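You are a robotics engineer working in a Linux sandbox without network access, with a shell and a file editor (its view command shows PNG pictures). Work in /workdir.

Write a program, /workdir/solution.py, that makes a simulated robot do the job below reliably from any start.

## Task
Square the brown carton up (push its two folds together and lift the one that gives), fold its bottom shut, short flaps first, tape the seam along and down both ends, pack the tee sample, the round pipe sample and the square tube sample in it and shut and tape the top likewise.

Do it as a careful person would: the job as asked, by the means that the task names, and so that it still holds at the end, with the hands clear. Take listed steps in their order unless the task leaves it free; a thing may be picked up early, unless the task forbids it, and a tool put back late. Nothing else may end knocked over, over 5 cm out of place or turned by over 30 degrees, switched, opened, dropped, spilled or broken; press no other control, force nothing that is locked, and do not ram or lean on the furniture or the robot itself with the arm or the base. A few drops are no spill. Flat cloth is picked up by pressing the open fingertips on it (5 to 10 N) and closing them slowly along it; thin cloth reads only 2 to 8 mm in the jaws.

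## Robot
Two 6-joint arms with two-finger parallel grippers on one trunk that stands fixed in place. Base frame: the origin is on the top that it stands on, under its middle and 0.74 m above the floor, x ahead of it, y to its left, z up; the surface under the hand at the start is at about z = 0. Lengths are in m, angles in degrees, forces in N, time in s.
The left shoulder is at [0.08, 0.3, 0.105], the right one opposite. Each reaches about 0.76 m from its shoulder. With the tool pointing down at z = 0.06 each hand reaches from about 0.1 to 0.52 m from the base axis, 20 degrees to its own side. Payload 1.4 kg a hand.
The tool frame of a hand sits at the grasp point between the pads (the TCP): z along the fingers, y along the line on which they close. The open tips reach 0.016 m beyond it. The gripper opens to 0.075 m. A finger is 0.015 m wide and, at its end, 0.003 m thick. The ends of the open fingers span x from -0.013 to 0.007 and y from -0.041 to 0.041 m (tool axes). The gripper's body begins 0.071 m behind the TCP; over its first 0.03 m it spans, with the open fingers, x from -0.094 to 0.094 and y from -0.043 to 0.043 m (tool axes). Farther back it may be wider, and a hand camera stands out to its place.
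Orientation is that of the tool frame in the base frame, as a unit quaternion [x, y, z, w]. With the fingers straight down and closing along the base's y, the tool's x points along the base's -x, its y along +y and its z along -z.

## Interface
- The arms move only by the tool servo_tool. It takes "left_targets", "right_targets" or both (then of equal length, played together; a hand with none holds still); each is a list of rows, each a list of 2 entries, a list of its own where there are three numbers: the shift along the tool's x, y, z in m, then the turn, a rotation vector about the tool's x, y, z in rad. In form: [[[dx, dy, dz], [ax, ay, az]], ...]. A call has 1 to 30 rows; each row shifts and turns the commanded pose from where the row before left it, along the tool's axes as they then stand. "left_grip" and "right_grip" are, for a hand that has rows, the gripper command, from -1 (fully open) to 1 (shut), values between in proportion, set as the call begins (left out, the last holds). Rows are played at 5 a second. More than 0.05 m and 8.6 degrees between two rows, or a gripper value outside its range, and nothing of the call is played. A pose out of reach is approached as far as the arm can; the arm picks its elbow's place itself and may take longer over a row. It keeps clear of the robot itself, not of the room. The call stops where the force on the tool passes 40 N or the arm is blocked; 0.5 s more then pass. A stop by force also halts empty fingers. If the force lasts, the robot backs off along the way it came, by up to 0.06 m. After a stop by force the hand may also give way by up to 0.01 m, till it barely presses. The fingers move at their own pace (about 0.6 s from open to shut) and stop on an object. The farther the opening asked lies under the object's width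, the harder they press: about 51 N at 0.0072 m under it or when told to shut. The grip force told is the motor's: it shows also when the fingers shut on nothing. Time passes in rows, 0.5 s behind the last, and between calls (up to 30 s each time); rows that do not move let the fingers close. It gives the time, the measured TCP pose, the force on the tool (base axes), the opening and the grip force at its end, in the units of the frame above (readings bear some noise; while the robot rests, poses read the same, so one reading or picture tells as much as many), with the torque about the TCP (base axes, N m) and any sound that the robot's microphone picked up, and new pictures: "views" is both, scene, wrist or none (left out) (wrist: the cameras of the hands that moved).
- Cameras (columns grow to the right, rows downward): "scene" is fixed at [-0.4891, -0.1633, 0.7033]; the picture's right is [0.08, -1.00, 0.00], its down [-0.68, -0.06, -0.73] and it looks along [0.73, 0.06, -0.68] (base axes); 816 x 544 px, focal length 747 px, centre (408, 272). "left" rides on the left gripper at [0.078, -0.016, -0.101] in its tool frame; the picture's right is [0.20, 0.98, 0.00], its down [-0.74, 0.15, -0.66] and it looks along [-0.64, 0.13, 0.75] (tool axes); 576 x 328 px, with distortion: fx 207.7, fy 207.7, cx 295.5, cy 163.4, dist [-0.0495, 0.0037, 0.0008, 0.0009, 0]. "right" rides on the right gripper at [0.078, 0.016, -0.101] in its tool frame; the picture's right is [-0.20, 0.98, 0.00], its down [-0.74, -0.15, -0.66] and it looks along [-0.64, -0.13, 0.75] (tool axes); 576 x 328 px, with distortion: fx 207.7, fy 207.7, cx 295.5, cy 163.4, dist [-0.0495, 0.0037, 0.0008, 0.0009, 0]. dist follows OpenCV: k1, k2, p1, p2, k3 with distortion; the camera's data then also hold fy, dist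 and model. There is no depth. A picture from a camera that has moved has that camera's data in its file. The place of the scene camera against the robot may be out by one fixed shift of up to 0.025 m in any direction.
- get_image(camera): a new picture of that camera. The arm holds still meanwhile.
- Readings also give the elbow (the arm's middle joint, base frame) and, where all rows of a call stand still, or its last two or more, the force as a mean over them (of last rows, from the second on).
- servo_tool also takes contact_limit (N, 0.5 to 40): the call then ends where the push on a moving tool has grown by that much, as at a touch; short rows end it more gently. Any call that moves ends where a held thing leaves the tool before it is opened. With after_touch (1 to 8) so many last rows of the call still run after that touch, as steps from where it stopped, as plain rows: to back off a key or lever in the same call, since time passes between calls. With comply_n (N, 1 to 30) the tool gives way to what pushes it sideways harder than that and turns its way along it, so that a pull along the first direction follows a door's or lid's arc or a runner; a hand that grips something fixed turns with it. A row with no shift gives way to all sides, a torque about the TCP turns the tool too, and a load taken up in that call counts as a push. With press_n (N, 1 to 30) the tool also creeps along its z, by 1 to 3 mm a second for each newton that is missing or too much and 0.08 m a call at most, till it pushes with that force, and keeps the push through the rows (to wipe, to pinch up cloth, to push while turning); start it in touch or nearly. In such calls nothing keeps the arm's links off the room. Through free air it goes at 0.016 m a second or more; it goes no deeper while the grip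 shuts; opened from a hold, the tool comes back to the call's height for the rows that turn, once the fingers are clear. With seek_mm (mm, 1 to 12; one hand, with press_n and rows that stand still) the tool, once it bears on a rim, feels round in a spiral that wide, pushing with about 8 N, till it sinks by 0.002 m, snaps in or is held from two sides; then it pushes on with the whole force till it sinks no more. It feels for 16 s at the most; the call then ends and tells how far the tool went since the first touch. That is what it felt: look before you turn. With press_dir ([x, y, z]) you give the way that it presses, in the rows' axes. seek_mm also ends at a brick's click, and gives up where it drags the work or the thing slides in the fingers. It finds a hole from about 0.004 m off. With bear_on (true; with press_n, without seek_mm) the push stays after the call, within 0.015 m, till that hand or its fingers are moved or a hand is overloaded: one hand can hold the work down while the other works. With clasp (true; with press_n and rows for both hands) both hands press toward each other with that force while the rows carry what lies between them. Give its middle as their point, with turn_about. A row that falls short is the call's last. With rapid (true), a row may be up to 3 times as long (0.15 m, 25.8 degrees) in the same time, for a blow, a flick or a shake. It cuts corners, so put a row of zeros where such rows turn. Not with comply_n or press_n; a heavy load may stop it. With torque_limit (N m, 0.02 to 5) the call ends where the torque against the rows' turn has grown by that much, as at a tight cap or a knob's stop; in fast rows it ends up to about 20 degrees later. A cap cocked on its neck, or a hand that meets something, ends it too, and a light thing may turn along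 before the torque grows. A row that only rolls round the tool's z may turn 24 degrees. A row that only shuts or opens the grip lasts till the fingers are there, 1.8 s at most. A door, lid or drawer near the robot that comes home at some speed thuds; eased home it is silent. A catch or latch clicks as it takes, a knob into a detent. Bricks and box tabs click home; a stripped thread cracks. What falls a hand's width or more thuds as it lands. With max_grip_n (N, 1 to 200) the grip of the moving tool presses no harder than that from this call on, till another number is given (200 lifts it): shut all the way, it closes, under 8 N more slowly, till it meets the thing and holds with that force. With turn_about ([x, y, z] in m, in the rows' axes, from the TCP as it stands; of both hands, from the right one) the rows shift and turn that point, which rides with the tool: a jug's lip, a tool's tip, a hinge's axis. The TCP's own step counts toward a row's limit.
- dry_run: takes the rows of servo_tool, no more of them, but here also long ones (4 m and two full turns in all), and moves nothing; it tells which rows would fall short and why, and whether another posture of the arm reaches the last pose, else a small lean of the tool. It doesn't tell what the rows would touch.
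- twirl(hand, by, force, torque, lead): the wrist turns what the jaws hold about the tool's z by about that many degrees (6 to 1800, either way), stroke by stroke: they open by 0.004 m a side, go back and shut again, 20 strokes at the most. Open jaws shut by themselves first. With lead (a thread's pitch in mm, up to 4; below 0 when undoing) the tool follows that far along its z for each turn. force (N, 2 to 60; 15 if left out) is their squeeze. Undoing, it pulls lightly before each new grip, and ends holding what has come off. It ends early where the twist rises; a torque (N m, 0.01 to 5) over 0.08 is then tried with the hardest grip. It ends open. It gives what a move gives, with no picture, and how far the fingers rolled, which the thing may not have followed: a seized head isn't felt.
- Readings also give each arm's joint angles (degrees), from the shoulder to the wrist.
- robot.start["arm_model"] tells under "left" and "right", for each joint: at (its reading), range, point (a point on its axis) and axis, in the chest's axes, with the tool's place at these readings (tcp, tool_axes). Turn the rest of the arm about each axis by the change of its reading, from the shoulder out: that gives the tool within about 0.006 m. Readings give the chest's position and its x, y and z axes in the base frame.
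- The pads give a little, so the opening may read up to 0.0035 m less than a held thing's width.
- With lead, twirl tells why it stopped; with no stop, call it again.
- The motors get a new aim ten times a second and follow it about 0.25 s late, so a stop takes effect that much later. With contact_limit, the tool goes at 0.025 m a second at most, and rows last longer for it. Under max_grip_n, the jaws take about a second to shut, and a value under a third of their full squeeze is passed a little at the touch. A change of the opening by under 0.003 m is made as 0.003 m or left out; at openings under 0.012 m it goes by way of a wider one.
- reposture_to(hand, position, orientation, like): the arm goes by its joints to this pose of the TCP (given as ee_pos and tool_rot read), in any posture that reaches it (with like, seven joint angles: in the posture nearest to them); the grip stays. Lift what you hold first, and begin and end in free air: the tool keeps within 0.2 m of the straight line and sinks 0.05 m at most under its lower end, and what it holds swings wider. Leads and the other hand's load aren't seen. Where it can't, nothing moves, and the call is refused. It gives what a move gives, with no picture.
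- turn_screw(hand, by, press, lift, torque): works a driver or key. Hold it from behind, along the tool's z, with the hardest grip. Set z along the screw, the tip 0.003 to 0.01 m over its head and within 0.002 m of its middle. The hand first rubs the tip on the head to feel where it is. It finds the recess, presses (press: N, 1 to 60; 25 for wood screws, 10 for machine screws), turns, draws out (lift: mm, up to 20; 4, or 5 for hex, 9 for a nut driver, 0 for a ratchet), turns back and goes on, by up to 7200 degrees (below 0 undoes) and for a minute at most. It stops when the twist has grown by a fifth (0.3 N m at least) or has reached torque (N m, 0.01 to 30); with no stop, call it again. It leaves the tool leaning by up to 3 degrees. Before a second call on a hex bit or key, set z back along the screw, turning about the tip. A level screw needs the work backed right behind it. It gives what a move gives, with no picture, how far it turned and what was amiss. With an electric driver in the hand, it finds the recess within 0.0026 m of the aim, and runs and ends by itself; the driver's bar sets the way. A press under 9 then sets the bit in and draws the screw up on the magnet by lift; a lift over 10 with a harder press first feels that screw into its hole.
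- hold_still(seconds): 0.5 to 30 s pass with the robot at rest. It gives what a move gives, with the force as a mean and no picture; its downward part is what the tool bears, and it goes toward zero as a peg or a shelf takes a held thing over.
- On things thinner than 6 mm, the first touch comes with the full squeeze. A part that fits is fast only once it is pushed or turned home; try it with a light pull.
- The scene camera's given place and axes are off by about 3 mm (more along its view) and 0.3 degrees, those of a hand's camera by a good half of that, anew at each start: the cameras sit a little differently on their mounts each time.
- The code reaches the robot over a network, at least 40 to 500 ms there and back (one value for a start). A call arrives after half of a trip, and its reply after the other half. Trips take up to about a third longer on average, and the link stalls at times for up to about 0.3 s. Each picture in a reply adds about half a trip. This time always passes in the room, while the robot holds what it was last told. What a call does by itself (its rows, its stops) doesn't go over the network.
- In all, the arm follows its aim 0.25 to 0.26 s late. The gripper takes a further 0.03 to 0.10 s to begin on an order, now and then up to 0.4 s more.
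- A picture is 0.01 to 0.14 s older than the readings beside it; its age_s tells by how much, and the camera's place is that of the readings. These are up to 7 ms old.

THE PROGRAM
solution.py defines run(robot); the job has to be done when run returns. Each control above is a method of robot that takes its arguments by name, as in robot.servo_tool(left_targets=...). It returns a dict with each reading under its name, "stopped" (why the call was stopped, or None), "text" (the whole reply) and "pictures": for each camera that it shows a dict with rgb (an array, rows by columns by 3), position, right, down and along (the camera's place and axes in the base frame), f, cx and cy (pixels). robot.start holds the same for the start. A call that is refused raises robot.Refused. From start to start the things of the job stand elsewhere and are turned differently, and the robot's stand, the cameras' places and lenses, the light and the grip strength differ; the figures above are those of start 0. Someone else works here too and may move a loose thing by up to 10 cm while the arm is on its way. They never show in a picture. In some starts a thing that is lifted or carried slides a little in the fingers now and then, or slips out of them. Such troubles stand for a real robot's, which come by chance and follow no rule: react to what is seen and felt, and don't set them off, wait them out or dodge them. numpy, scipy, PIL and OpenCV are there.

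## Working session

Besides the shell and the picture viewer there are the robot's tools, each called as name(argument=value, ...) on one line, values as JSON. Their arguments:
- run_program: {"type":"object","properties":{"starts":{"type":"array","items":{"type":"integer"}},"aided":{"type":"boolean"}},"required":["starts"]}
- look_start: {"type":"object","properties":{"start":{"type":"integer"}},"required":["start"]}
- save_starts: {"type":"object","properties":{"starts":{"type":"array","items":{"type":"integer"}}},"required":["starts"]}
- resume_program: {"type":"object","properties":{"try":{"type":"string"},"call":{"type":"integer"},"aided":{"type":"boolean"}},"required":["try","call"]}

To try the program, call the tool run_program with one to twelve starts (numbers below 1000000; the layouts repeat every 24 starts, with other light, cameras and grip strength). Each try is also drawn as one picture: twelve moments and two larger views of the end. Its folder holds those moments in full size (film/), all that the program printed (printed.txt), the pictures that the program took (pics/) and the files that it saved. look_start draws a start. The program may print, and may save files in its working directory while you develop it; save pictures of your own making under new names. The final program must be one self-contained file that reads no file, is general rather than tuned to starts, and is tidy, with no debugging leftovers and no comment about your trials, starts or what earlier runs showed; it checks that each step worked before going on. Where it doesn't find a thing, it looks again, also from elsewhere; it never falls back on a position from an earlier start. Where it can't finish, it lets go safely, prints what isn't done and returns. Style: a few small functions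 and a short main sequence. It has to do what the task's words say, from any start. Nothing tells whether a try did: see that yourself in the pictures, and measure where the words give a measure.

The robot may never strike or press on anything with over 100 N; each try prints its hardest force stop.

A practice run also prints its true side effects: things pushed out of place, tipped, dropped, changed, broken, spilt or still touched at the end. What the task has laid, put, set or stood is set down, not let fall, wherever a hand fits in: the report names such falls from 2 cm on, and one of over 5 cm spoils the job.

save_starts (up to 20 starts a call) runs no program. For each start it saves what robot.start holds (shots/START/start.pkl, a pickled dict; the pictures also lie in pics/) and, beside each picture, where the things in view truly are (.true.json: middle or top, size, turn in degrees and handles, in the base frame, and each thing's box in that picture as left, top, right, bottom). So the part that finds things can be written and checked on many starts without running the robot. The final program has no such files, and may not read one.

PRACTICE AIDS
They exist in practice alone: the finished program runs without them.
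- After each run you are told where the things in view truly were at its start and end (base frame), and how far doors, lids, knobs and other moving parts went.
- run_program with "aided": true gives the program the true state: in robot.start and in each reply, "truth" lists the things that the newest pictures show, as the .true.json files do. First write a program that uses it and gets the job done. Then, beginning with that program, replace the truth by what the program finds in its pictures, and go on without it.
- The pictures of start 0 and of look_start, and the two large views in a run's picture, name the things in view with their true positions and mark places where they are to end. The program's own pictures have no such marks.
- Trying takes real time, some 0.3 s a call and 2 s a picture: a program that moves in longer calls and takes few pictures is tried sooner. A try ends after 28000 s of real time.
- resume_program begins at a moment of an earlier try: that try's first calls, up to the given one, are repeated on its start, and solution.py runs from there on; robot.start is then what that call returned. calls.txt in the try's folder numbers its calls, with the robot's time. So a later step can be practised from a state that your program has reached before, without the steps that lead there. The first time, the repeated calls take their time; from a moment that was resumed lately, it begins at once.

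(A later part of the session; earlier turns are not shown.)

```bash
cd /workdir && for p in p9 p11 p10 p12 p21 p22 p23 p24; do echo "#### $p"; cat dev/$p.py; done
```

```text
#### p9
def drag(b,G):
    K={L:T((-.06,.02,.01),ry(-15)@down(90))@TIP,R:T((.10,.03,.013),ry(8)@down(90))@TIP}
    C=cframe(b)
    for h in K: b.travel(h,shift(C@K[h],0,0,.04),grip=1)
    C=cframe(b)
    for h in K: b.goal[h]=b.touch(h,C@K[h]);b.press(h,(0,0,-4))
    for i in range(2):
        C=cframe(b);n=int(max(dist(C,G)[0]/.012,dist(C,G)[1]/3))+1
        b.play({h:[lerp(C,G,(k+1)/n)@inv(C)@b.goal[h] for k in range(n)] for h in K},tag='drag')
        if 'MOCK' in globals(): break
    b.push={L:[],R:[]};b.play({h:line(b.pose(h),shift(b.pose(h),0,0,.04)) for h in K},tag='up')
def fold(th): return V(.11+.15*np.cos(rad(th)),0,.004+.15*np.sin(rad(th)))
def job(b):
    G=T((.205,-.105,0),rz(-60))
    drag(b,G)
    C=G if 'MOCK' in globals() else cframe(b);u=C[:3,0]
    gl=lambda x,z:C@T((x,0,z),rz(-18)@ry(-38)@down(90))@TIP
    gr=lambda x,z,t=28:C@T((x,0,z),ry(t)@down(90))@TIP
    b.travel(R,gr(.28,.04));b.travel(L,gl(-.125,.04))
    b.goal[L]=b.touch(L,gl(-.125,.006));b.press(L,(0,0,-14),'anchor')
    z0=b.touch(R,gr(.28,.002))[2,3]-gr(0,0)[2,3];print('z0',z0)
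    b.move(R,gr(.275,z0+.006));b.settle(R)
    M=b.touch(R,gr(.25,z0+.006),far=.04);b.move(R,shift(M,0,0,.001),'in')
    b.press(L,u*8+V(0,0,-14));M=b.goal[R];A=V(-.11,0,.004)
    for th,f in((2,8),(8,14),(14,18),(20,16),(28,12),(38,9),(50,6),(62,4),(76,3),(90,3)):
        d=C[:3,:3]@(fold(th)-fold(2));b.push[R]=[(-f*(C[:3,:3]@unit(fold(th)-A)),V(0,0,.016))]
        b.move(R,T(M[:3,3]+d,C[:3,:3]@ry(28-th*.4)@down(90)),f'th{th}',ds=.008,wait=1,views='both' if th in(38,90) else 'none')
    b.push[R]=[];g=b.goal[R];b.move(R,shift(g,*(u*.06)),'rel',ds=.01,wait=5,views='scene');b.move(R,b.goal[R],'wait',wait=25)
#### p11
P0=V(0,0,.016)
def W(b): return 180-b.truth['brown carton back wall']['now']
def trial(b,tl,tr,h,fs=(5,10,16,22,28)):
    C=cframe(b);u=C[:3,0];b.quiet=True;b.bias[R]*=0
    gl=lambda x,z:C@T((x,0,z),rz(-18)@ry(-tl)@down(90))@TIP
    gr=lambda x,z:C@T((x,0,z),ry(tr)@down(90))@TIP
    b.play({L:line(b.goal[L],gl(-.116,.035)),R:line(b.goal[R],gr(.28,.03))})
    b.goal[L]=b.touch(L,gl(-.116,.006));b.press(L,(0,0,-14))
    z0=b.touch(R,gr(.28,.0))[2,3]-gr(0,0)[2,3]
    b.move(R,gr(.28,z0+h+.006));b.move(R,gr(.27,z0+h));b.settle(R)
    b.move(R,gr(.25,z0+h),ds=.005);o=[]
    loc=lambda k:xf(inv(C)@b.pose(k),P0)*1000
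    for f in fs:
        b.push[L]=[(u*f*.8+V(0,0,-max(14,f*.7)),P0)];b.push[R]=[(-u*f,P0)];b.play({k:[b.goal[k]]*3 for k in(L,R)})
        p=loc(R);o.append(f'F{f} x{p[0]:.0f} z{p[2]-z0*1000:.1f} W{W(b):.1f}')
        if W(b)>3.5 or p[0]<225: break
    for i in range(2):
        b.move(R,shift(b.goal[R],0,0,.008),ds=.004,wait=1);p=loc(R);o.append(f'up x{p[0]:.0f} z{p[2]-z0*1000:.1f} W{W(b):.1f}')
    print(b.n,tl,tr,h,f'z0 {z0*1000:.1f} L',I(loc(L)),I(b.force(R)),'|'.join(o))
    b.move(R,shift(b.goal[R],0,0,-.016),ds=.004)
    b.push={L:[(V(0,0,-8),P0)],R:[]};b.play({k:[b.goal[k]]*3 for k in(L,R)});b.move(R,shift(b.goal[R],*(u*.03)))
    b.push[L]=[];b.move(L,shift(b.goal[L],*(-u*.01+V(0,0,.02))));print('  after',W(b))
def job(b):
    b.push[L]=[];b.move(L,shift(b.goal[L],0,0,.02))
    for a in((38,28,.009),(46,28,.007),(46,6,.004),(30,6,.004),(30,28,.008),(38,28,.004)):
        trial(b,*a)
#### p10
P0=V(0,0,.016)
def fold(th): return V(.11+.15*np.cos(rad(th)),0,.004+.15*np.sin(rad(th)))
def job(b):
    b.quiet=False;C=cframe(b);u=C[:3,0]
    M=T(b.pose(R)[:3,3]*(1,1,0)+b.goal[R][:3,3]*(0,0,1),b.goal[R][:3,:3]);A=V(-.11,0,.004)
    for th,f in((10,26),(14,24),(20,20),(28,16),(38,12),(50,9),(62,7),(76,5),(90,4)):
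        d=C[:3,:3]@(fold(th)-fold(7));b.push[R]=[(-f*(C[:3,:3]@unit(fold(th)-A)),P0)]
        b.push[L]=[(u*f*.8+V(0,0,-max(14,f*.7)),P0)]
        N=T(xf(M,P0)+d,C[:3,:3]@ry(max(28-th*.6,-3))@down(90))@T(-P0)
        b.play({R:line(b.goal[R],N,.008),L:[b.goal[L]]},tag=f'th{th}',views='both' if th in(38,90) else 'none')
    b.push[R]=[];g=b.goal[R];b.move(R,shift(g,*(u*.06)),'rel',ds=.01,wait=5,views='scene');b.move(R,b.goal[R],'wait',wait=25)
#### p12
P0=V(0,0,.016)
def fold(th): return V(.11+.15*np.cos(rad(th)),0,.004+.15*np.sin(rad(th)))
def W(b):
    N=b.truth_now
    return 180-N['brown carton back wall']['now'] if 'brown carton back wall' in N else N['brown carton left wall']['now']
def cf(b):
    t=b.truth['brown carton'];return T((*t['centre'][:2],0),rz(t['yaw']))
def job(b):
    b.quiet=False;C=cf(b);u=C[:3,0]
    for i in range(4): b.move(R,b.goal[R],'hold',wait=28)
    b.push[R]=[];g=b.goal[R]
    for th in(80,65,50,35,20): b.move(R,shift(g,*(C[:3,:3]@(fold(th)-fold(90))+u*.0003*(90-th))),f'back{th}',ds=.01)
    b.move(R,shift(b.goal[R],*(u*.02+V(0,0,.02))),'wait',wait=25,views='scene')
    C=cf(b);w=W(b);PC=V(0,.008,-.004)
    O=C[:3,:3]@ry(-20)@down(90,15)
    PC[1]*=np.sign((O.T@-u)[1])
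    at=lambda th,dx=0:T(xf(C,fold(th)+V(dx+.003,0,.003)),O)@T(-PC)
    b.move(R,at(w,.02),'pre');b.move(R,at(w,0),'at',ds=.005)
    for th,h,n in((w+5,4,2),(55,5,3),(70,5,4),(85,5,7),(88,4,12)):
        b.push[R]=[(-u*h+V(0,0,-n),PC)];b.play({R:line(b.goal[R],at(th),.008)},tag=f'th{th}')
    b.push[L]=[];b.move(L,shift(b.goal[L],*(-u*.02+V(0,0,.02))),'Lout',views='scene')
    b.travel(L,fk(L,V(-40,-25,110,55,0,0)),'Laway',views='scene')
    for th,h,n in((100,2,10),(115,1,7),(130,0,5),(145,0,4)):
        b.push[R]=[(-u*h+V(0,0,-n),PC)];b.play({R:line(b.goal[R],at(th),.008)},tag=f'th{th}',views='scene' if th>140 else 'none')
    b.push[R]=[]
    for th in(130,115,100,85,70): b.move(R,at(th,.003),f'back{th}',ds=.01)
    b.move(R,shift(b.goal[R],*(u*.02+V(0,0,.02))),'wait',wait=25,views='scene')
#### p21
def cnow(b,G,z):
    if 'MOCK' in globals(): return G
    M=cpose(b);return flat(*M[:2,3],yaw_of(M),z)
def job(b):
    G=T((.335,-.265,.079),rz(-81));y0,z0=.005,.02
    C=T((.287,-.212,.079),rz(-67))
    def both(h,C,d=0): return C@T((-.114-d,y0,z0),rx(70)@ry(116))@TIP if h==L else T(xf(C,(.12+d,y0,z0)),rz(yaw_of(C))@rx(56)@ry(37)@down(-90))@TIP
    u=G[:3,0];b.push={L:[(u*3,END)],R:[(-u*3,END)]}
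    b.play({h:[both(h,c) for c in line(C,G,.008,2)] for h in(L,R)});b.push={L:[],R:[]}
    b.play({h:line(b.goal[h],both(h,G,.03),.01) for h in(L,R)},views='scene');b.say('slid')
    C=cnow(b,G,.079);u=C[:3,0];b.solids['carton']=box(C,(-.114,-.126,-.079),(.114,.126,.079))
    b.travel(R,fk(R,V(-65,25,70,60,0,0)))
    H=V(0,-.05,.077);ps=60
    def pin(B,d=0,phi=0): return B@T(H,rx(-phi))@T((-.04,-.055-d,0),rz(-ps)@frame((0,1,0),(-1,0,0)))@T((0,0,-d))
    t=time.time();b.travel(L,pin(C,.028),grip=0);b.settle(L);b.say(f'pre {time.time()-t:.1f}',L)
    b.move(L,pin(C),.01,views='both');b.say('in',L)
    b.grip(L,1);b.say('grip',L)
    G=T((.33,-.23,.079),rz(-60))
    at=lambda a,d:lerp(C,G,(a/90)**2)@T((0,0,.126*np.sin(rad(a))+.079*np.cos(rad(a))-.079+d),rx(-a))
    b.push[L]=[(V(0,0,1.5),V(0,0,.09))]
    for a in range(0,90,15):
        b.play({L:[pin(at(k,.01*min(1,k/15)),0,25*k/90) for k in range(a+3,a+16,3)]},views='scene' if a%30 else 'none');b.say(f'turn{a+15}',L)
    b.play({L:[pin(at(90,.01-.012*t),0,25*(1-t)) for t in np.linspace(0,1,8)]});b.say('down',L)
    b.push[L]=[];b.grip(L,0);b.move(L,pin(at(90,0),.03),.01,views='scene');b.say('out')
#### p22
SAG={L:V(0,0,.009),R:V(0,0,.002)}
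def job(b):
    b.look('scene');S=stand(b,flat(.332,-.241,-53));y=yaw_of(S);b.solids={k:v for k,v in b.solids.items() if k!='carton'};b.push={L:[],R:[]}
    O={L:(-1,0),R:(1,0)};u=S[:3,0]
    def at(h,a,d=0,rho=.056):
        p,n=flap(S,O[h],a,rho=rho);return T(p-n*d+SAG[h],pointing(y,np.interp(a,(0,60,110,150),(0,35,46,54)),0) if h==L else pointing(-5,70,-100))@TIP
    def arc(h,A,F,**kw):
        for a0,a1 in zip(A,A[1:]):
            b.push[h]=[(flap(S,O[h],min(a1,115))[1]*F*min(1,.2+a1/60),END)]
            back=-b.push[h][0][0]@u*u
            o=OTHER[h];b.push[o]=[(back*(a1<90)*(1 if h==R else .4)+hold[o],END)]
            b.steer({h:[at(h,a) for a in np.linspace(a0,a1,int(abs(a1-a0)/5)+2)[1:]],o:[b.goal[o]]},**kw);b.say(str(a1),h)
    hold={L:0,R:0}
    wall=lambda d,z:T(xf(S,(-.114-d,0,z))+SAG[L],pointing(y,0,0))@TIP
    b.move(L,shift(b.goal[L],0,0,.05))
    b.solids['carton']=box(S,(-.12,-.08,0),(.12,.08,.252))
    b.travel(L,wall(.025,.16),grip=-1);b.travel(R,at(R,0,.05),grip=1);b.settle(L);b.settle(R);b.say('pre',L,R)
    b.play({L:line(b.goal[L],wall(0,.16),.01),R:line(b.goal[R],at(R,0,.015),.01)})
    arc(R,(0,15,30,45,60,78,95),6);b.look('scene')
    b.relax(L);b.play({L:line(b.goal[L],wall(.025,.16))+line(wall(.025,.16),wall(.025,.28))+line(wall(.025,.28),wall(-.018,.28))},{L:-.3})
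    b.goal[L]=b.touch(L,wall(-.018,.257));b.say('top',L);hold[L]=V(0,0,-5)
    arc(R,(95,112,129,146),7);b.hold(28);b.hold(12);b.say('held',R)
    b.relax(R);b.move(R,at(R,90,.015),.008);b.say('rest',R)
    rim=lambda z:T(xf(S,(.093,0,z)),pointing(-5,70,-60))@TIP
    b.move(R,rim(.205));b.settle(R);b.goal[R]=b.touch(R,rim(.18));hold[R]=V(0,0,-8);b.press(R,hold[R]);b.say('rim',R)
    b.relax(L);b.play({L:line(b.goal[L],wall(-.018,.28))+line(wall(-.018,.28),wall(.025,.28))+line(wall(.025,.28),at(L,0,.02))},{L:.4},views='scene')
    S=stand(b,S);b.settle(L);b.move(L,at(L,0),.01)
    arc(L,(0,15,30,45,60,78,95,112,129,146),6.5);b.hold(28);b.hold(12);b.say('held',L);b.look('scene')
    b.relax(L);b.move(L,at(L,90,.015),.008);b.relax(R)
    b.play({h:line(b.goal[h],shift(b.goal[h],0,0,.03)) for h in O},views='scene');b.say('rel')
#### p23
def job(b):
    b.look('scene');S=stand(b,flat(.336,-.243,-52));y=yaw_of(S);b.relax(L,R);u,v=S[:3,0],S[:3,1];H=.177
    def at(h,a,d=0,rho=.056):
        p,n=flap(S,(-1,0),a,rho=rho);return T(p-n*d+SAG[h],pointing(y,np.interp(a,(0,60,110,150),(0,35,46,54)),0))@TIP
    wall=lambda d,z:T(xf(S,(-.114-d,0,z))+SAG[L],pointing(y,0,0))@TIP
    b.play({L:line(b.goal[L],wall(-.018,.28))+line(wall(-.018,.28),wall(.025,.28))+line(wall(.025,.28),at(L,0,.02))},{L:0})
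    standing(b,S,H,[(0,1),(0,-1),(-1,0)])
    As=choose(b,R,[(xf(S,(.134,0,H-.016)),-u)],range(0,100,10),range(20,85,5),range(-120,121,20),gap=0)
    stop=lambda d,z=0:T(xf(S,(.114+.003+d,0,H-.016+z))+SAG[R],As)@TIP
    b.nudge(R,(0,0,.015));b.travel(R,stop(.025));b.settle(R);b.settle(L)
    b.play({R:line(b.goal[R],stop(0),.01),L:line(b.goal[L],at(L,0),.01)});b.say('pre',L,R)
    A=(0,15,30,45,60,78,95,112,129,146)
    for a0,a1 in zip(A,A[1:]):
        F=flap(S,(-1,0),min(a1,110))[1]*6.5*min(1,.2+a1/60);b.push={L:[(F,END)],R:[(-(F@u)*u*(a1<90),END)]}
        b.steer({L:[at(L,a) for a in np.linspace(a0,a1,5)[1:]],R:[b.goal[R]]});b.say(str(a1),L,R)
    b.hold(28);b.hold(12);b.say('held',L);b.look('scene')
    b.relax(L,R);b.play({L:line(b.goal[L],at(L,90,.015),.008)+line(at(L,90,.015),at(L,60,.04)),R:line(b.goal[R],stop(.025))},views='scene');b.say('rel')
    # long flaps
    S=stand(b,S);y=yaw_of(S);standing(b,S,H,[(0,1),(0,-1)]);O={L:(0,1),R:(0,-1)}
    fl=lambda h,a:flap(S,O[h],a,rho=.053,along=-.01*O[h][1])
    PN=lambda h:[(fl(h,a)[0]-d*fl(h,a)[1],fl(h,a)[1],k+['arm']) for a,d,k in((0,.03,[]),(45,0,cs(b)),(90,.018,cs(b)[1:]))]
    ax={L:choose(b,L,PN(L),y-np.arange(10,70,10),range(15,60,5),range(-100,101,20),gap=0),R:choose(b,R,PN(R),range(-30,70,10),range(35,85,5),range(-120,121,20),gap=0)}
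    def lf(h,a,d=0): p,n=fl(h,a);return T(p-n*d+SAG[h],ax[h])@TIP
    b.grip(L,1);b.travel(L,lf(L,0,.03));b.travel(R,lf(R,0,.03),grip=1);b.settle(L);b.settle(R)
    b.play({h:line(b.goal[h],lf(h,0),.01) for h in O},views='scene');b.say('pre',L,R)
    A=(0,15,30,45,60,75,90)
    for a0,a1 in zip(A,A[1:]):
        b.push={h:[(fl(h,a1)[1]*10*min(1,.1+a1/50),END)] for h in O}
        b.steer({h:[lf(h,a) for a in np.linspace(a0,a1,4)[1:]] for h in O});b.say(str(a1),L,R)
    b.hold(28);b.hold(12);b.say('held',L,R);b.look('scene')
    b.relax(L,R);b.play({h:[lf(h,a) for a in range(85,25,-5)]+line(lf(h,30),lf(h,30,.025)) for h in O},views='scene');b.say('rel')
#### p24
def job(b):
    H=.177
    def see(G):
        b.look('scene');S=stand(b,G);standing(b,S,H,[(0,1),(0,-1)]);return S,yaw_of(S)
    S,y=see(flat(.316,-.213,-48))
    wall=lambda d,z:T(xf(S,(-.114-d,0,z))+SAG[L],pointing(y,0,0))@TIP
    b.travel(L,wall(.025,.15),grip=-1);b.settle(L);b.move(L,wall(0,.15),.01)
    for o in((-1,0),(1,0)):
        h=R;pn=lambda a:flap(S,o,a,rho=np.interp(a,(90,150),(.045,.058)))
        n=unit(V(0,0,-1)+S[:3,:3]@V(*o,0)*.2)
        A=choose(b,R,[(pn(80)[0]+Z*.02,n),(pn(150)[0],n,['carton']+[k for k in cs(b) if 0])],range(-40,91,10),range(60,89,4),range(-170,180,10),gap=0)
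        at=lambda a,d=0:T(pn(a)[0]-pn(a)[1]*d+SAG[h],A)@TIP
        b.travel(h,at(80,.02));b.settle(h);b.move(h,at(85),.01)
        Q=(85,105,122,138,150)
        for a0,a1 in zip(Q,Q[1:]):
            F=pn(min(a1,125))[1]*np.interp(a1,(85,135),(1,7));b.push={R:[(F,END)],L:[(-(F@S[:3,0])*S[:3,0]*(o[0]<0),END)]}
            b.steer({h:[at(a) for a in np.linspace(a0,a1,4)[1:]],L:[b.goal[L]]});b.say(str(a1),h)
        b.hold(30);b.hold(30);b.say('held',h)
        b.relax(L,R);b.play({h:[at(a) for a in range(148,84,-3)]+line(at(85),at(85,.03)),L:[b.goal[L]]});b.say('rel')
    b.move(L,wall(.04,.15));b.move(L,T(xf(S,(-.16,0,.24)),pointing(y,20,0))@TIP)
    S,y=see(S)
    O={L:(0,1),R:(0,-1)};v=S[:3,1];gap=.04
    fl=lambda h,a:flap(S,O[h],a,rho=.053,along=.08 if h==L else -.035)
    PN=[(fl(R,a)[0]-d*fl(R,a)[1],fl(R,a)[1],k) for a,d,k in((0,.03,[]),(45,0,cs(b)),(90,.018,cs(b)[1:]))]
    ax={L:pointing(y,20,0),R:choose(b,R,PN,range(-30,100,10),range(35,85,5),range(-120,121,20),gap=0)}
    def lf(h,a,d=0): p,n=fl(h,a);return T(p-n*d+SAG[h]+(h==L)*(Z*.005-v*gap/2),ax[h])@TIP
    b.travel(R,lf(R,0,.03))
    b.move(L,shift(lf(L,0,.014),*S[:3,0]*-.05),grip=1-gap/.0375);b.settle(L);b.settle(R);b.move(L,lf(L,0,.014),.015)
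    b.play({h:line(b.goal[h],lf(h,0),.01) for h in O},views='scene');b.say('pre',L,R)
    A=((0,0),(12,12),(26,26),(40,40),(40,60),(40,78),(40,91),(50,91),(65,91),(78,91),(90,91))
    for a0,a1 in zip(A,A[1:]):
        a0,a1=dict(zip(O,a0)),dict(zip(O,a1))
        F={h:fl(h,a1[h])[1]*10*min(1,.1+a1[h]/50) for h in O};F[R]=F[R]-v*((F[R]+F[L])@v)*.7
        b.push={h:[(F[h],END+(h==L)*V(0,gap/2,0))] for h in O}
        b.steer({h:[lf(h,a) for a in np.linspace(a0[h],a1[h],4)[1:]] for h in O});b.say(str(a1[L])+'/'+str(a1[R]),L,R)
    b.hold(28);b.say('held',L,R);b.look('scene')
    b.relax(R);b.push[L]=[(V(0,0,-19),END)];b.play({R:line(b.goal[R],lf(R,90,.04),.01),L:[b.goal[L]]});b.say('one',L)
    b.steer({L:[b.goal[L]]*2},views='both');b.say('one',L)
```

```bash
cd /workdir && for p in p25 p26 p27 p30 p31 p32; do echo "#### $p"; cat dev/$p.py; done; ls dev
```

```text
#### p25
def job(b):
    H=.177
    def see(G):
        b.look('scene');S=stand(b,G);standing(b,S,H,[(0,1),(0,-1)]);return S,yaw_of(S)
    S,y=see(flat(.328,-.229,-47));u,v=S[:3,0],S[:3,1];b.relax(L,R)
    AL=pointing(y,20,0);lt=lambda x,yy,z:T(xf(S,(x,yy,H+z))+SAG[L]+Z*.005,AL)@TIP
    AR=pointing(y+90,42,0);AF=pointing(y+70,42,0)
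    def rf(a,d=0): p,n=flap(S,(0,-1),a,rho=.058,along=-.04);return T(p-n*d+SAG[R],AF)@TIP
    rw=lambda d:T(xf(S,(-.005,-.083-d,H-.02))+SAG[R],AR)@TIP
    print([I(ik(R,M)[0]) for M in(rf(0,.025),rw(.02))],b.fit(R,[rf(0,.025),rw(.02)],gap=.075))
    b.nudge(L,-u*.03);b.move(L,lt(-.14,.077,.022),grip=-.2);b.settle(L);b.move(L,lt(-.055,.077,.022),.015);b.settle(L);b.grip(L,1);b.say('pinch',L)
    b.travel(R,rf(0,.025));b.settle(R);b.move(R,rf(0),.01);b.say('pre',R)
    A=(0,12,24,36,50,68,88)
    for a0,a1 in zip(A,A[1:]):
        F=flap(S,(0,-1),a1*.85)[1]*min(11,5+a1/4);b.push={R:[(F,END)],L:[(-(F@v)*v*.8,END)]}
        b.follow({R:[rf(a) for a in np.linspace(a0,a1,4)[1:]],L:[b.goal[L]]});b.say(str(a1),L,R)
    b.hold(25);b.say('held',R);b.relax(L,R)
    b.play({R:[rf(a) for a in range(86,24,-5)]+line(rf(25),rf(0,.025))+line(rf(0,.025),rw(.02)),L:[b.goal[L]]},views='scene');b.say('rel')
    S=stand(b,S);b.grip(R,-1);b.settle(R);b.move(R,rw(0),.01);gap=.04
    def lf(a,d=0): p,n=flap(S,(0,1),a,rho=.055,along=.03);return T(p-n*d+SAG[L]+Z*.005-v*gap/2,AL)@TIP
    b.grip(L,1-gap/.0375);b.move(L,lf(0,.01),.015);b.settle(L);b.say('pre',L,R)
    A=(0,12,24,36,50,68,88)
    for a0,a1 in zip(A,A[1:]):
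        F=flap(S,(0,1),a1*.85)[1]*min(11,5+a1/4);b.push={L:[(F,END+V(0,gap/2,0))],R:[(-(F@v)*v*.8,END)]}
        b.follow({L:[lf(a) for a in np.linspace(a0,a1,4)[1:]],R:[b.goal[R]]});b.say(str(a1),L,R)
    b.hold(25);b.say('held',L);b.look('scene');b.relax(L,R)
    b.play({L:[lf(a) for a in range(86,24,-5)]+line(lf(25),lt(-.085,.03,.1))+line(lt(-.085,.03,.1),lt(-.085,0,.08)),R:line(b.goal[R],rw(.02))},views='both');b.say('rel')
    S=stand(b,S);b.grip(L,-.9);b.settle(L);b.move(L,lt(-.085,0,.042),.01)
    for z,F,g in((.03,5,-.6),(.018,11,-.2),(.008,16,.1),(.003,21,.2)):
        b.push[L]=[(V(0,0,-F),END)];b.steer({L:line(b.goal[L],lt(-.085,0,z),.004)},{L:g});b.say(str(F),L)
    b.look('scene');b.say('hold',L)
#### p26
def job(b):
    H=.177
    def see(G):
        b.look('scene');S=stand(b,G);standing(b,S,H,[(0,-1)]);return S,yaw_of(S)
    S,y=see(flat(.354,-.215,-46));u,v=S[:3,0],S[:3,1];b.relax(L,R)
    AL=pointing(y,20,0);lt=lambda x,yy,z:T(xf(S,(x,yy,H+z))+SAG[L]+Z*.005,AL)@TIP
    lw=lambda d,z=0:T(xf(S,(-.04,.083+d,H-.014+z))+SAG[L],pointing(y-28,40,0))@TIP
    AF=pointing(y+75,38,0);rt=lambda d,z:T(xf(S,(-.04,-.081+d,H+z))+SAG[R],AF)@TIP
    b.play({L:line(b.goal[L],lw(.02,.07))+line(lw(.02,.07),lw(.02)),R:line(b.goal[R],rt(-.025,.058))},{L:1,R:1});b.settle(L);b.settle(R)
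    b.play({L:line(b.goal[L],lw(0),.01),R:line(b.goal[R],rt(0,.058),.01)});b.say('pre',L,R)
    for d,z,F in((.008,.057,5),(.015,.056,8),(.022,.054,11),(.03,.051,13),(.04,.046,13),(.048,.036,10)):
        b.push={R:[(v*F-Z*F*d*10,END)],L:[(-v*F,END)]}
        b.steer({R:line(b.goal[R],rt(d,z),.004),L:[b.goal[L]]});b.say(str(F),L,R)
    for a in(65,78,89):
        p,n=flap(S,(0,-1),a,rho=.056,along=-.04);F=flap(S,(0,-1),a*.9)[1]*11;b.push={R:[(F,END)],L:[(-(F@v)*v,END)]}
        b.steer({R:line(b.goal[R],T(p+SAG[R],AF)@TIP,.005),L:[b.goal[L]]});b.say(str(a),L,R)
    b.hold(25);b.relax(L,R);b.play({R:line(b.goal[R],rt(.04,.046),.008)+line(rt(.04,.046),rt(-.01,.07)),L:line(b.goal[L],lw(.02))+line(lw(.02),lw(.02,.1))},views='scene');b.say('rel')
    S=stand(b,S);b.move(L,lt(-.085,0,.08),grip=-.9);b.settle(L);b.move(L,lt(-.085,0,.042),.01)
    for z,F,g in((.03,5,-.6),(.018,11,-.2),(.008,16,.1),(.003,21,.2)):
        b.push[L]=[(V(0,0,-F),END)];b.steer({L:line(b.goal[L],lt(-.085,0,z),.004)},{L:g});b.say(str(F),L)
    b.look('scene');b.say('hold',L)
#### p27
def job(b):
    H=.177
    def see(G):
        b.look('scene');S=stand(b,G);standing(b,S,H+.045,[]);return S,yaw_of(S)
    S,y=see(flat(.371,-.21,-46));u,v=S[:3,0],S[:3,1];b.relax(L,R)
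    b.play({R:line(b.goal[R],shift(b.goal[R],*Z*.05),.008)+line(shift(b.goal[R],*Z*.05),shift(b.goal[R],*Z*.06-v*.05)),L:line(b.goal[L],shift(b.goal[L],*v*.012-u*.1))})
    S,y=see(S);G=flat(.31,-.2,-50)
    As=choose(b,R,[(xf(K,(.134,0,.1)),-K[:3,0]) for K in(S,)],range(0,100,10),range(20,85,5),range(-120,121,20),gap=0)
    both=lambda h,C,d=0:T(xf(C,(-.114-d,0,.1))+SAG[L],pointing(yaw_of(C),22,0))@TIP if h==L else T(xf(C,(.117+d,0,.1)),As)@TIP
    b.travel(L,both(L,S,.03));b.grip(L,-1);b.travel(R,both(R,S,.03));b.settle(L);b.settle(R);b.play({h:line(b.goal[h],both(h,S),.01) for h in BASE})
    b.push={L:[(u*3,END)],R:[(-u*3,END)]};b.play({h:[both(h,c) for c in line(S,G,.008,2)] for h in BASE});b.relax(L,R)
    b.play({h:line(b.goal[h],both(h,G,.025),.01) for h in BASE});S,y=see(G);b.say('slid');u,v=S[:3,0],S[:3,1]
    take_gun(b)
    AL=pointing(y,20,0);lt=lambda x,yy,z:T(xf(S,(x,yy,H+z))+SAG[L]+Z*.005,AL)@TIP
    b.travel(L,lt(-.085,0,.085));b.settle(L);b.move(L,lt(-.085,0,.042),.01)
    for z,F,g in((.03,5,-.6),(.018,11,-.2),(.008,16,.1),(.003,21,.2)):
        b.push[L]=[(V(0,0,-F),END)];b.steer({L:line(b.goal[L],lt(-.085,0,z),.004)},{L:g});b.say(str(F),L)
    b.look('scene');S=stand(b,S);standing(b,S,H,[]);Q=S@T((0,0,H+.0025),rz(180))
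    g=lambda x,z,a:Q@gun_at(x,z,a)@GRASP
    b.travel(R,g(-.16,-.04,88));b.settle(R);b.look('scene');b.say('gun',R,L);print(gun_err(b,Q),b.truth['red tape gun'])
#### p30
def job(b):
    H=.177
    b.look('scene');S=stand(b,flat(.308,-.198,-48));standing(b,S,H+.045,[]);y=yaw_of(S);Q=S@T((0,0,H+.0025),rz(180));t=Q[:3,0]
    corr=Q[:3,:3]@V(0,.006,.002);SG=-4
    def g(x,z,a): M=shift(Q@gun_at(x,z,a)@GRASP,*corr);return T(M[:3,3],rot(t*rad(SG))@M[:3,:3])
    lt=lambda x,yy,z,A:T(xf(S,(x,yy,H+.0025+z))+SAG[L]+Z*.002,A)@TIP
    A1=pointing(y,45,0);A2=pointing(y-33,45,0)
    b.relax(L);b.move(L,lt(-.085,0,.07,pointing(y,30,0)));b.move(L,lt(-.045,0,.065,pointing(y,36,0)),grip=-.9);b.settle(L);b.move(L,lt(-.04,0,.04,pointing(y,40,0)),.01)
    for z,F,gr in((.025,4,-.6),(.01,10,-.3),(0,15,-.1),(0,19,-.1)):
        b.push[L]=[(V(0,0,-F),END)];b.play({L:line(b.goal[L],lt(-.04,0,z,A1),.004)},{L:gr})
    b.say('hold',L);standing(b,S,H,[])
    b.travel(R,g(-.16,-.06,94));b.settle(R);RO=GI[:3,3]
    def ro():
        N=inv(Q)@shift(b.pose(R),*-corr);return (T(N[:3,3],rx(-SG)@N[:3,:3])@GI)[:3,3]
    def go(x,z,a,F,tag,**kw):
        b.push[R]=[WEIGHT,(t*F[0]-Z*F[1],RO)];b.play({R:line(b.goal[R],g(x,z,a),.006,3)},**kw)
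        print(f'#{b.n} {tag} {I((x*1000,z*1000,a))}{F} ro{I(ro()*1000)} err{I(gun_err(b,Q)*1000)} F{I(Q[:3,:3].T@b.force(R))}',carton_state(b)[-30:]);return ro()
    x=go(-.14,-.06,94,(0,0),'near')[0]
    for i in range(2): x=go(x,-.06,94,(7,0),'press')[0]
    go(x,-.022,92,(7,0),'up');x0=x
    for z in np.arange(-.016,.03,.004):
        if go(x,z,90,(6,0),'up')[0]>x0+.014: break
    z=go(x+.036,z+.006,80,(0,9),'top')[2];z=go(x+.062,z,72,(0,11),'top')[2]
    b.relax(L);b.play({L:line(b.goal[L],lt(-.04,0,.025,A1),.01)+line(lt(-.04,0,.025,A1),lt(-.025,.058,.025,A2))},{L:1});b.say('free',L);b.settle(L)
    b.move(L,lt(-.025,.058,0,A2),.008);b.press(L,(0,0,-17));b.say('side',L)
    for d,a in((.11,66),(.16,62),(.205,60)): z=go(x+d,z,a,(0,10),'top')[2]
    for d in np.arange(.215,.28,.008):
        p=go(x+d,z,58,(0,9),'edge')
        if p[2]<z-.008: break
    x=p[0];z-=.0125
    go(x,z-.012,40,(0,0),'corner')
    for i in range(2): x=go(x,z-.014,38,(-7,0),'wall')[0]
    x=go(x,z-.035,38,(-7,0),'down')[0];go(x,z-.06,38,(-7,0),'down',views='scene')
    for a in(46,54,62,70):
        go(x,z-.06,a,(-6,0),'tilt')
        if 'snap' in b.now['text']: break
    go(x+.025,z-.06,a,(0,0),'off');go(x+.025,.05,60,(0,0),'off');b.relax(L);b.nudge(L,(0,0,.04));b.travel(L,fk(L,V(-45,-25,110,55,0,0)));go(x,.06,80,(0,0),'up')
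    b.travel(R,shift(b.mem['gunhome'],0,0,.08));b.move(R,shift(b.mem['gunhome'],0,0,.012),.015);b.push[R]=[];b.move(R,b.mem['gunhome'],.004);b.grip(R,-.6);b.load[R]=np.zeros((0,4));b.nudge(R,(0,0,.08))
    b.travel(L,viewpose(b,L,xf(S,(-.114,0,.15)),S[:3,0]-Z*.5,.22));b.look('scene');b.look('left');b.say('end');print(b.truth['red tape gun'])
    b.travel(R,viewpose(b,R,xf(S,(.114,0,.15)),-S[:3,0]-Z*.7,.22),grip=1);b.look('right')
#### p31
def job(b):
    H=.177;b.relax(L,R)
    b.look('scene');S=stand(b,flat(.321,-.192,-38));standing(b,S,H,[]);G=flat(.305,-.205,-50);yp,zp=-.045,.1
    def body(a,c):
        """carton frame rolled by a with its middle c beyond the station"""
        return G@T((0,c,.079*abs(np.sin(rad(a)))+.09*abs(np.cos(rad(a)))),rx(-a))@T((0,0,-.09))
    A=np.arange(0,181,5);arc=lambda a,s:.12*np.sin(rad(a-s))
    c=np.zeros(len(A))
    for i,a in enumerate(A):
        c[i]=np.interp(a,(0,40),(0,-.04)) if a<=40 else -.04+arc(a,41)-arc(40,41) if a<=90 else np.interp(a,(90,105),(-.03,-.045)) if a<=105 else -.045+arc(a,139)-arc(105,139) if a<=145 else np.interp(a,(145,180),(.035,0))
    keep=dict(b.solids);b.solids['carton']=box(G,(-.114,-.14,0),(.114,.14,.24))
    As=choose(b,R,[(xf(body(a,k),(.135,yp,zp)),-G[:3,0],['arm']) for a,k in list(zip(A,c))[::6]],range(30,100,6),range(12,70,6),range(-180,180,15),gap=0);b.solids=keep
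    both=lambda h,C,d=0:T(xf(C,(-.114-d,yp,zp))+SAG[L],pointing(yaw_of(C),22,0))@TIP if h==L else T(xf(C,(.116+d,yp,zp))+SAG[R],As)@TIP
    b.travel(L,both(L,S,.03),grip=1);b.travel(R,both(R,S,.03));b.settle(L);b.settle(R);b.play({h:line(b.goal[h],both(h,S),.01) for h in BASE})
    def go(Cs,tag,F=7,**kw):
        u=Cs[-1][:3,0];b.push={L:[(u*F,END)],R:[(-u*F,END)]};b.play({h:[both(h,k) for k in Cs] for h in BASE},**kw)
        M=None if 'MOCK' in globals() else cpose(b)
        if M is not None: print(b.n,tag,carton_state(b)[-32:],'tips',*[I(xf(inv(M)@b.pose(h),END)*1000) for h in BASE],I(b.force(L)),I(b.force(R)))
    go([S]*2,'clasp');go(line(S,G,.008,2),'slide')
    for i in range(1,len(A),3):
        P=[body(A[i-1],c[i-1])]
        for j in range(i,i+3): P+=line(P[-1],body(A[j],c[j]),.008,3)
        go(P[1:],str(A[i+2]),views='scene' if i%9==4 else 'none')
    b.relax(L,R);E=body(180,0);b.play({h:[b.goal[h]]*2+line(b.goal[h],both(h,E,.025),.008) for h in BASE},views='scene');b.say('out')
#### p32
def job(b):
    t=b.truth;a,c=(V(*t['brown carton '+n]['centre']) for n in('back wall','left wall'));mid=(a+c)/2+unit(a-c)*.02
    rng=np.random.default_rng(1);park={L:fk(L,V(-10,-30,100,60,0,0)),R:fk(R,V(-60,-10,80,60,0,0))}
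    b.solids['flat']=box(T(),(-.1,-.9,0),(.9,.2,.04));b.solids['wall']=solid(T(),[(-.707,-.707,0)],[-.5])
    for h in BASE: b.travel(h,park[h],grip=1)
    b.look('scene');out=[]
    for h in (L,R):
        G=rng.uniform((-180,-10,-180),(180,100,180),(60000,3)).T;A=pointing(*G);k=.016 if h==R else -.016
        ray=A@unit((-.42,-k*8,.9));M=T(mid+(h==R)*V(.05,.02,0)-ray*rng.uniform(.24,.42,(60000,1))-A@V(.078,k,-.101),A);M=M[ray[:,2]<-.5]
        M=M[ik(h,M)[1]>8];M=M[b.fit(h,M,gap=0)>.02];M=M[(ik(h,M)[0][:,2]>25)&(((xf(M,-REACH)-BASE[h])[:,:2]**2).sum(1)>.1**2)];q=ik(h,M)[0];print(len(M));S=[0]
        for i in range(13): S.append(np.min([norm((q-q[j])*V(1,1,1,1,1,.5),axis=1) for j in S],0).argmax())
        for n,i in enumerate(S):
            try: b.travel(h,M[i])
            except Trouble as e: print(e);continue
            b.move(h,M[i],wait=2);out.append((h,b.look(h),{k:v for k,v in b.now.items() if k not in('pictures','text','truth')}))
            if n%4==0:
                s=np.sign(b.side[h]+1e-6);b.play({h:[fk(h,q[i]+s*2.5),fk(h,q[i]+s*2.5),M[i],M[i],M[i]]});out.append((h,b.look(h),{k:v for k,v in b.now.items() if k not in('pictures','text','truth')}))
        b.travel(h,park[h])
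    b.look('scene');pickle.dump((out,b.truth),open('views.pkl','wb'));print(len(out))
base.py
cal.py
cal2.py
cal3.py
cart.py
col.pkl
crop.py
fitcol.py
fitcol2.py
gun.py
gun2.py
gunhist.py
gunplan.py
harness.py
hist.py
kin.py
last.py
lib.py
mock.py
mont.py
motion.py
p1.py
p10.py
p11.py
p12.py
p13.py
p14.py
p15.py
p16.py
p17.py
p18.py
p19.py
p2.py
p20.py
p21.py
p22.py
p23.py
p24.py
p25.py
p26.py
p27.py
p28.py
p29.py
p3.py
p30.py
p31.py
p32.py
p4.py
p5.py
p6.py
p7.py
p8.py
p9.py
rect.py
t.py
t1.py
tools.py
up.py
vis.py
```

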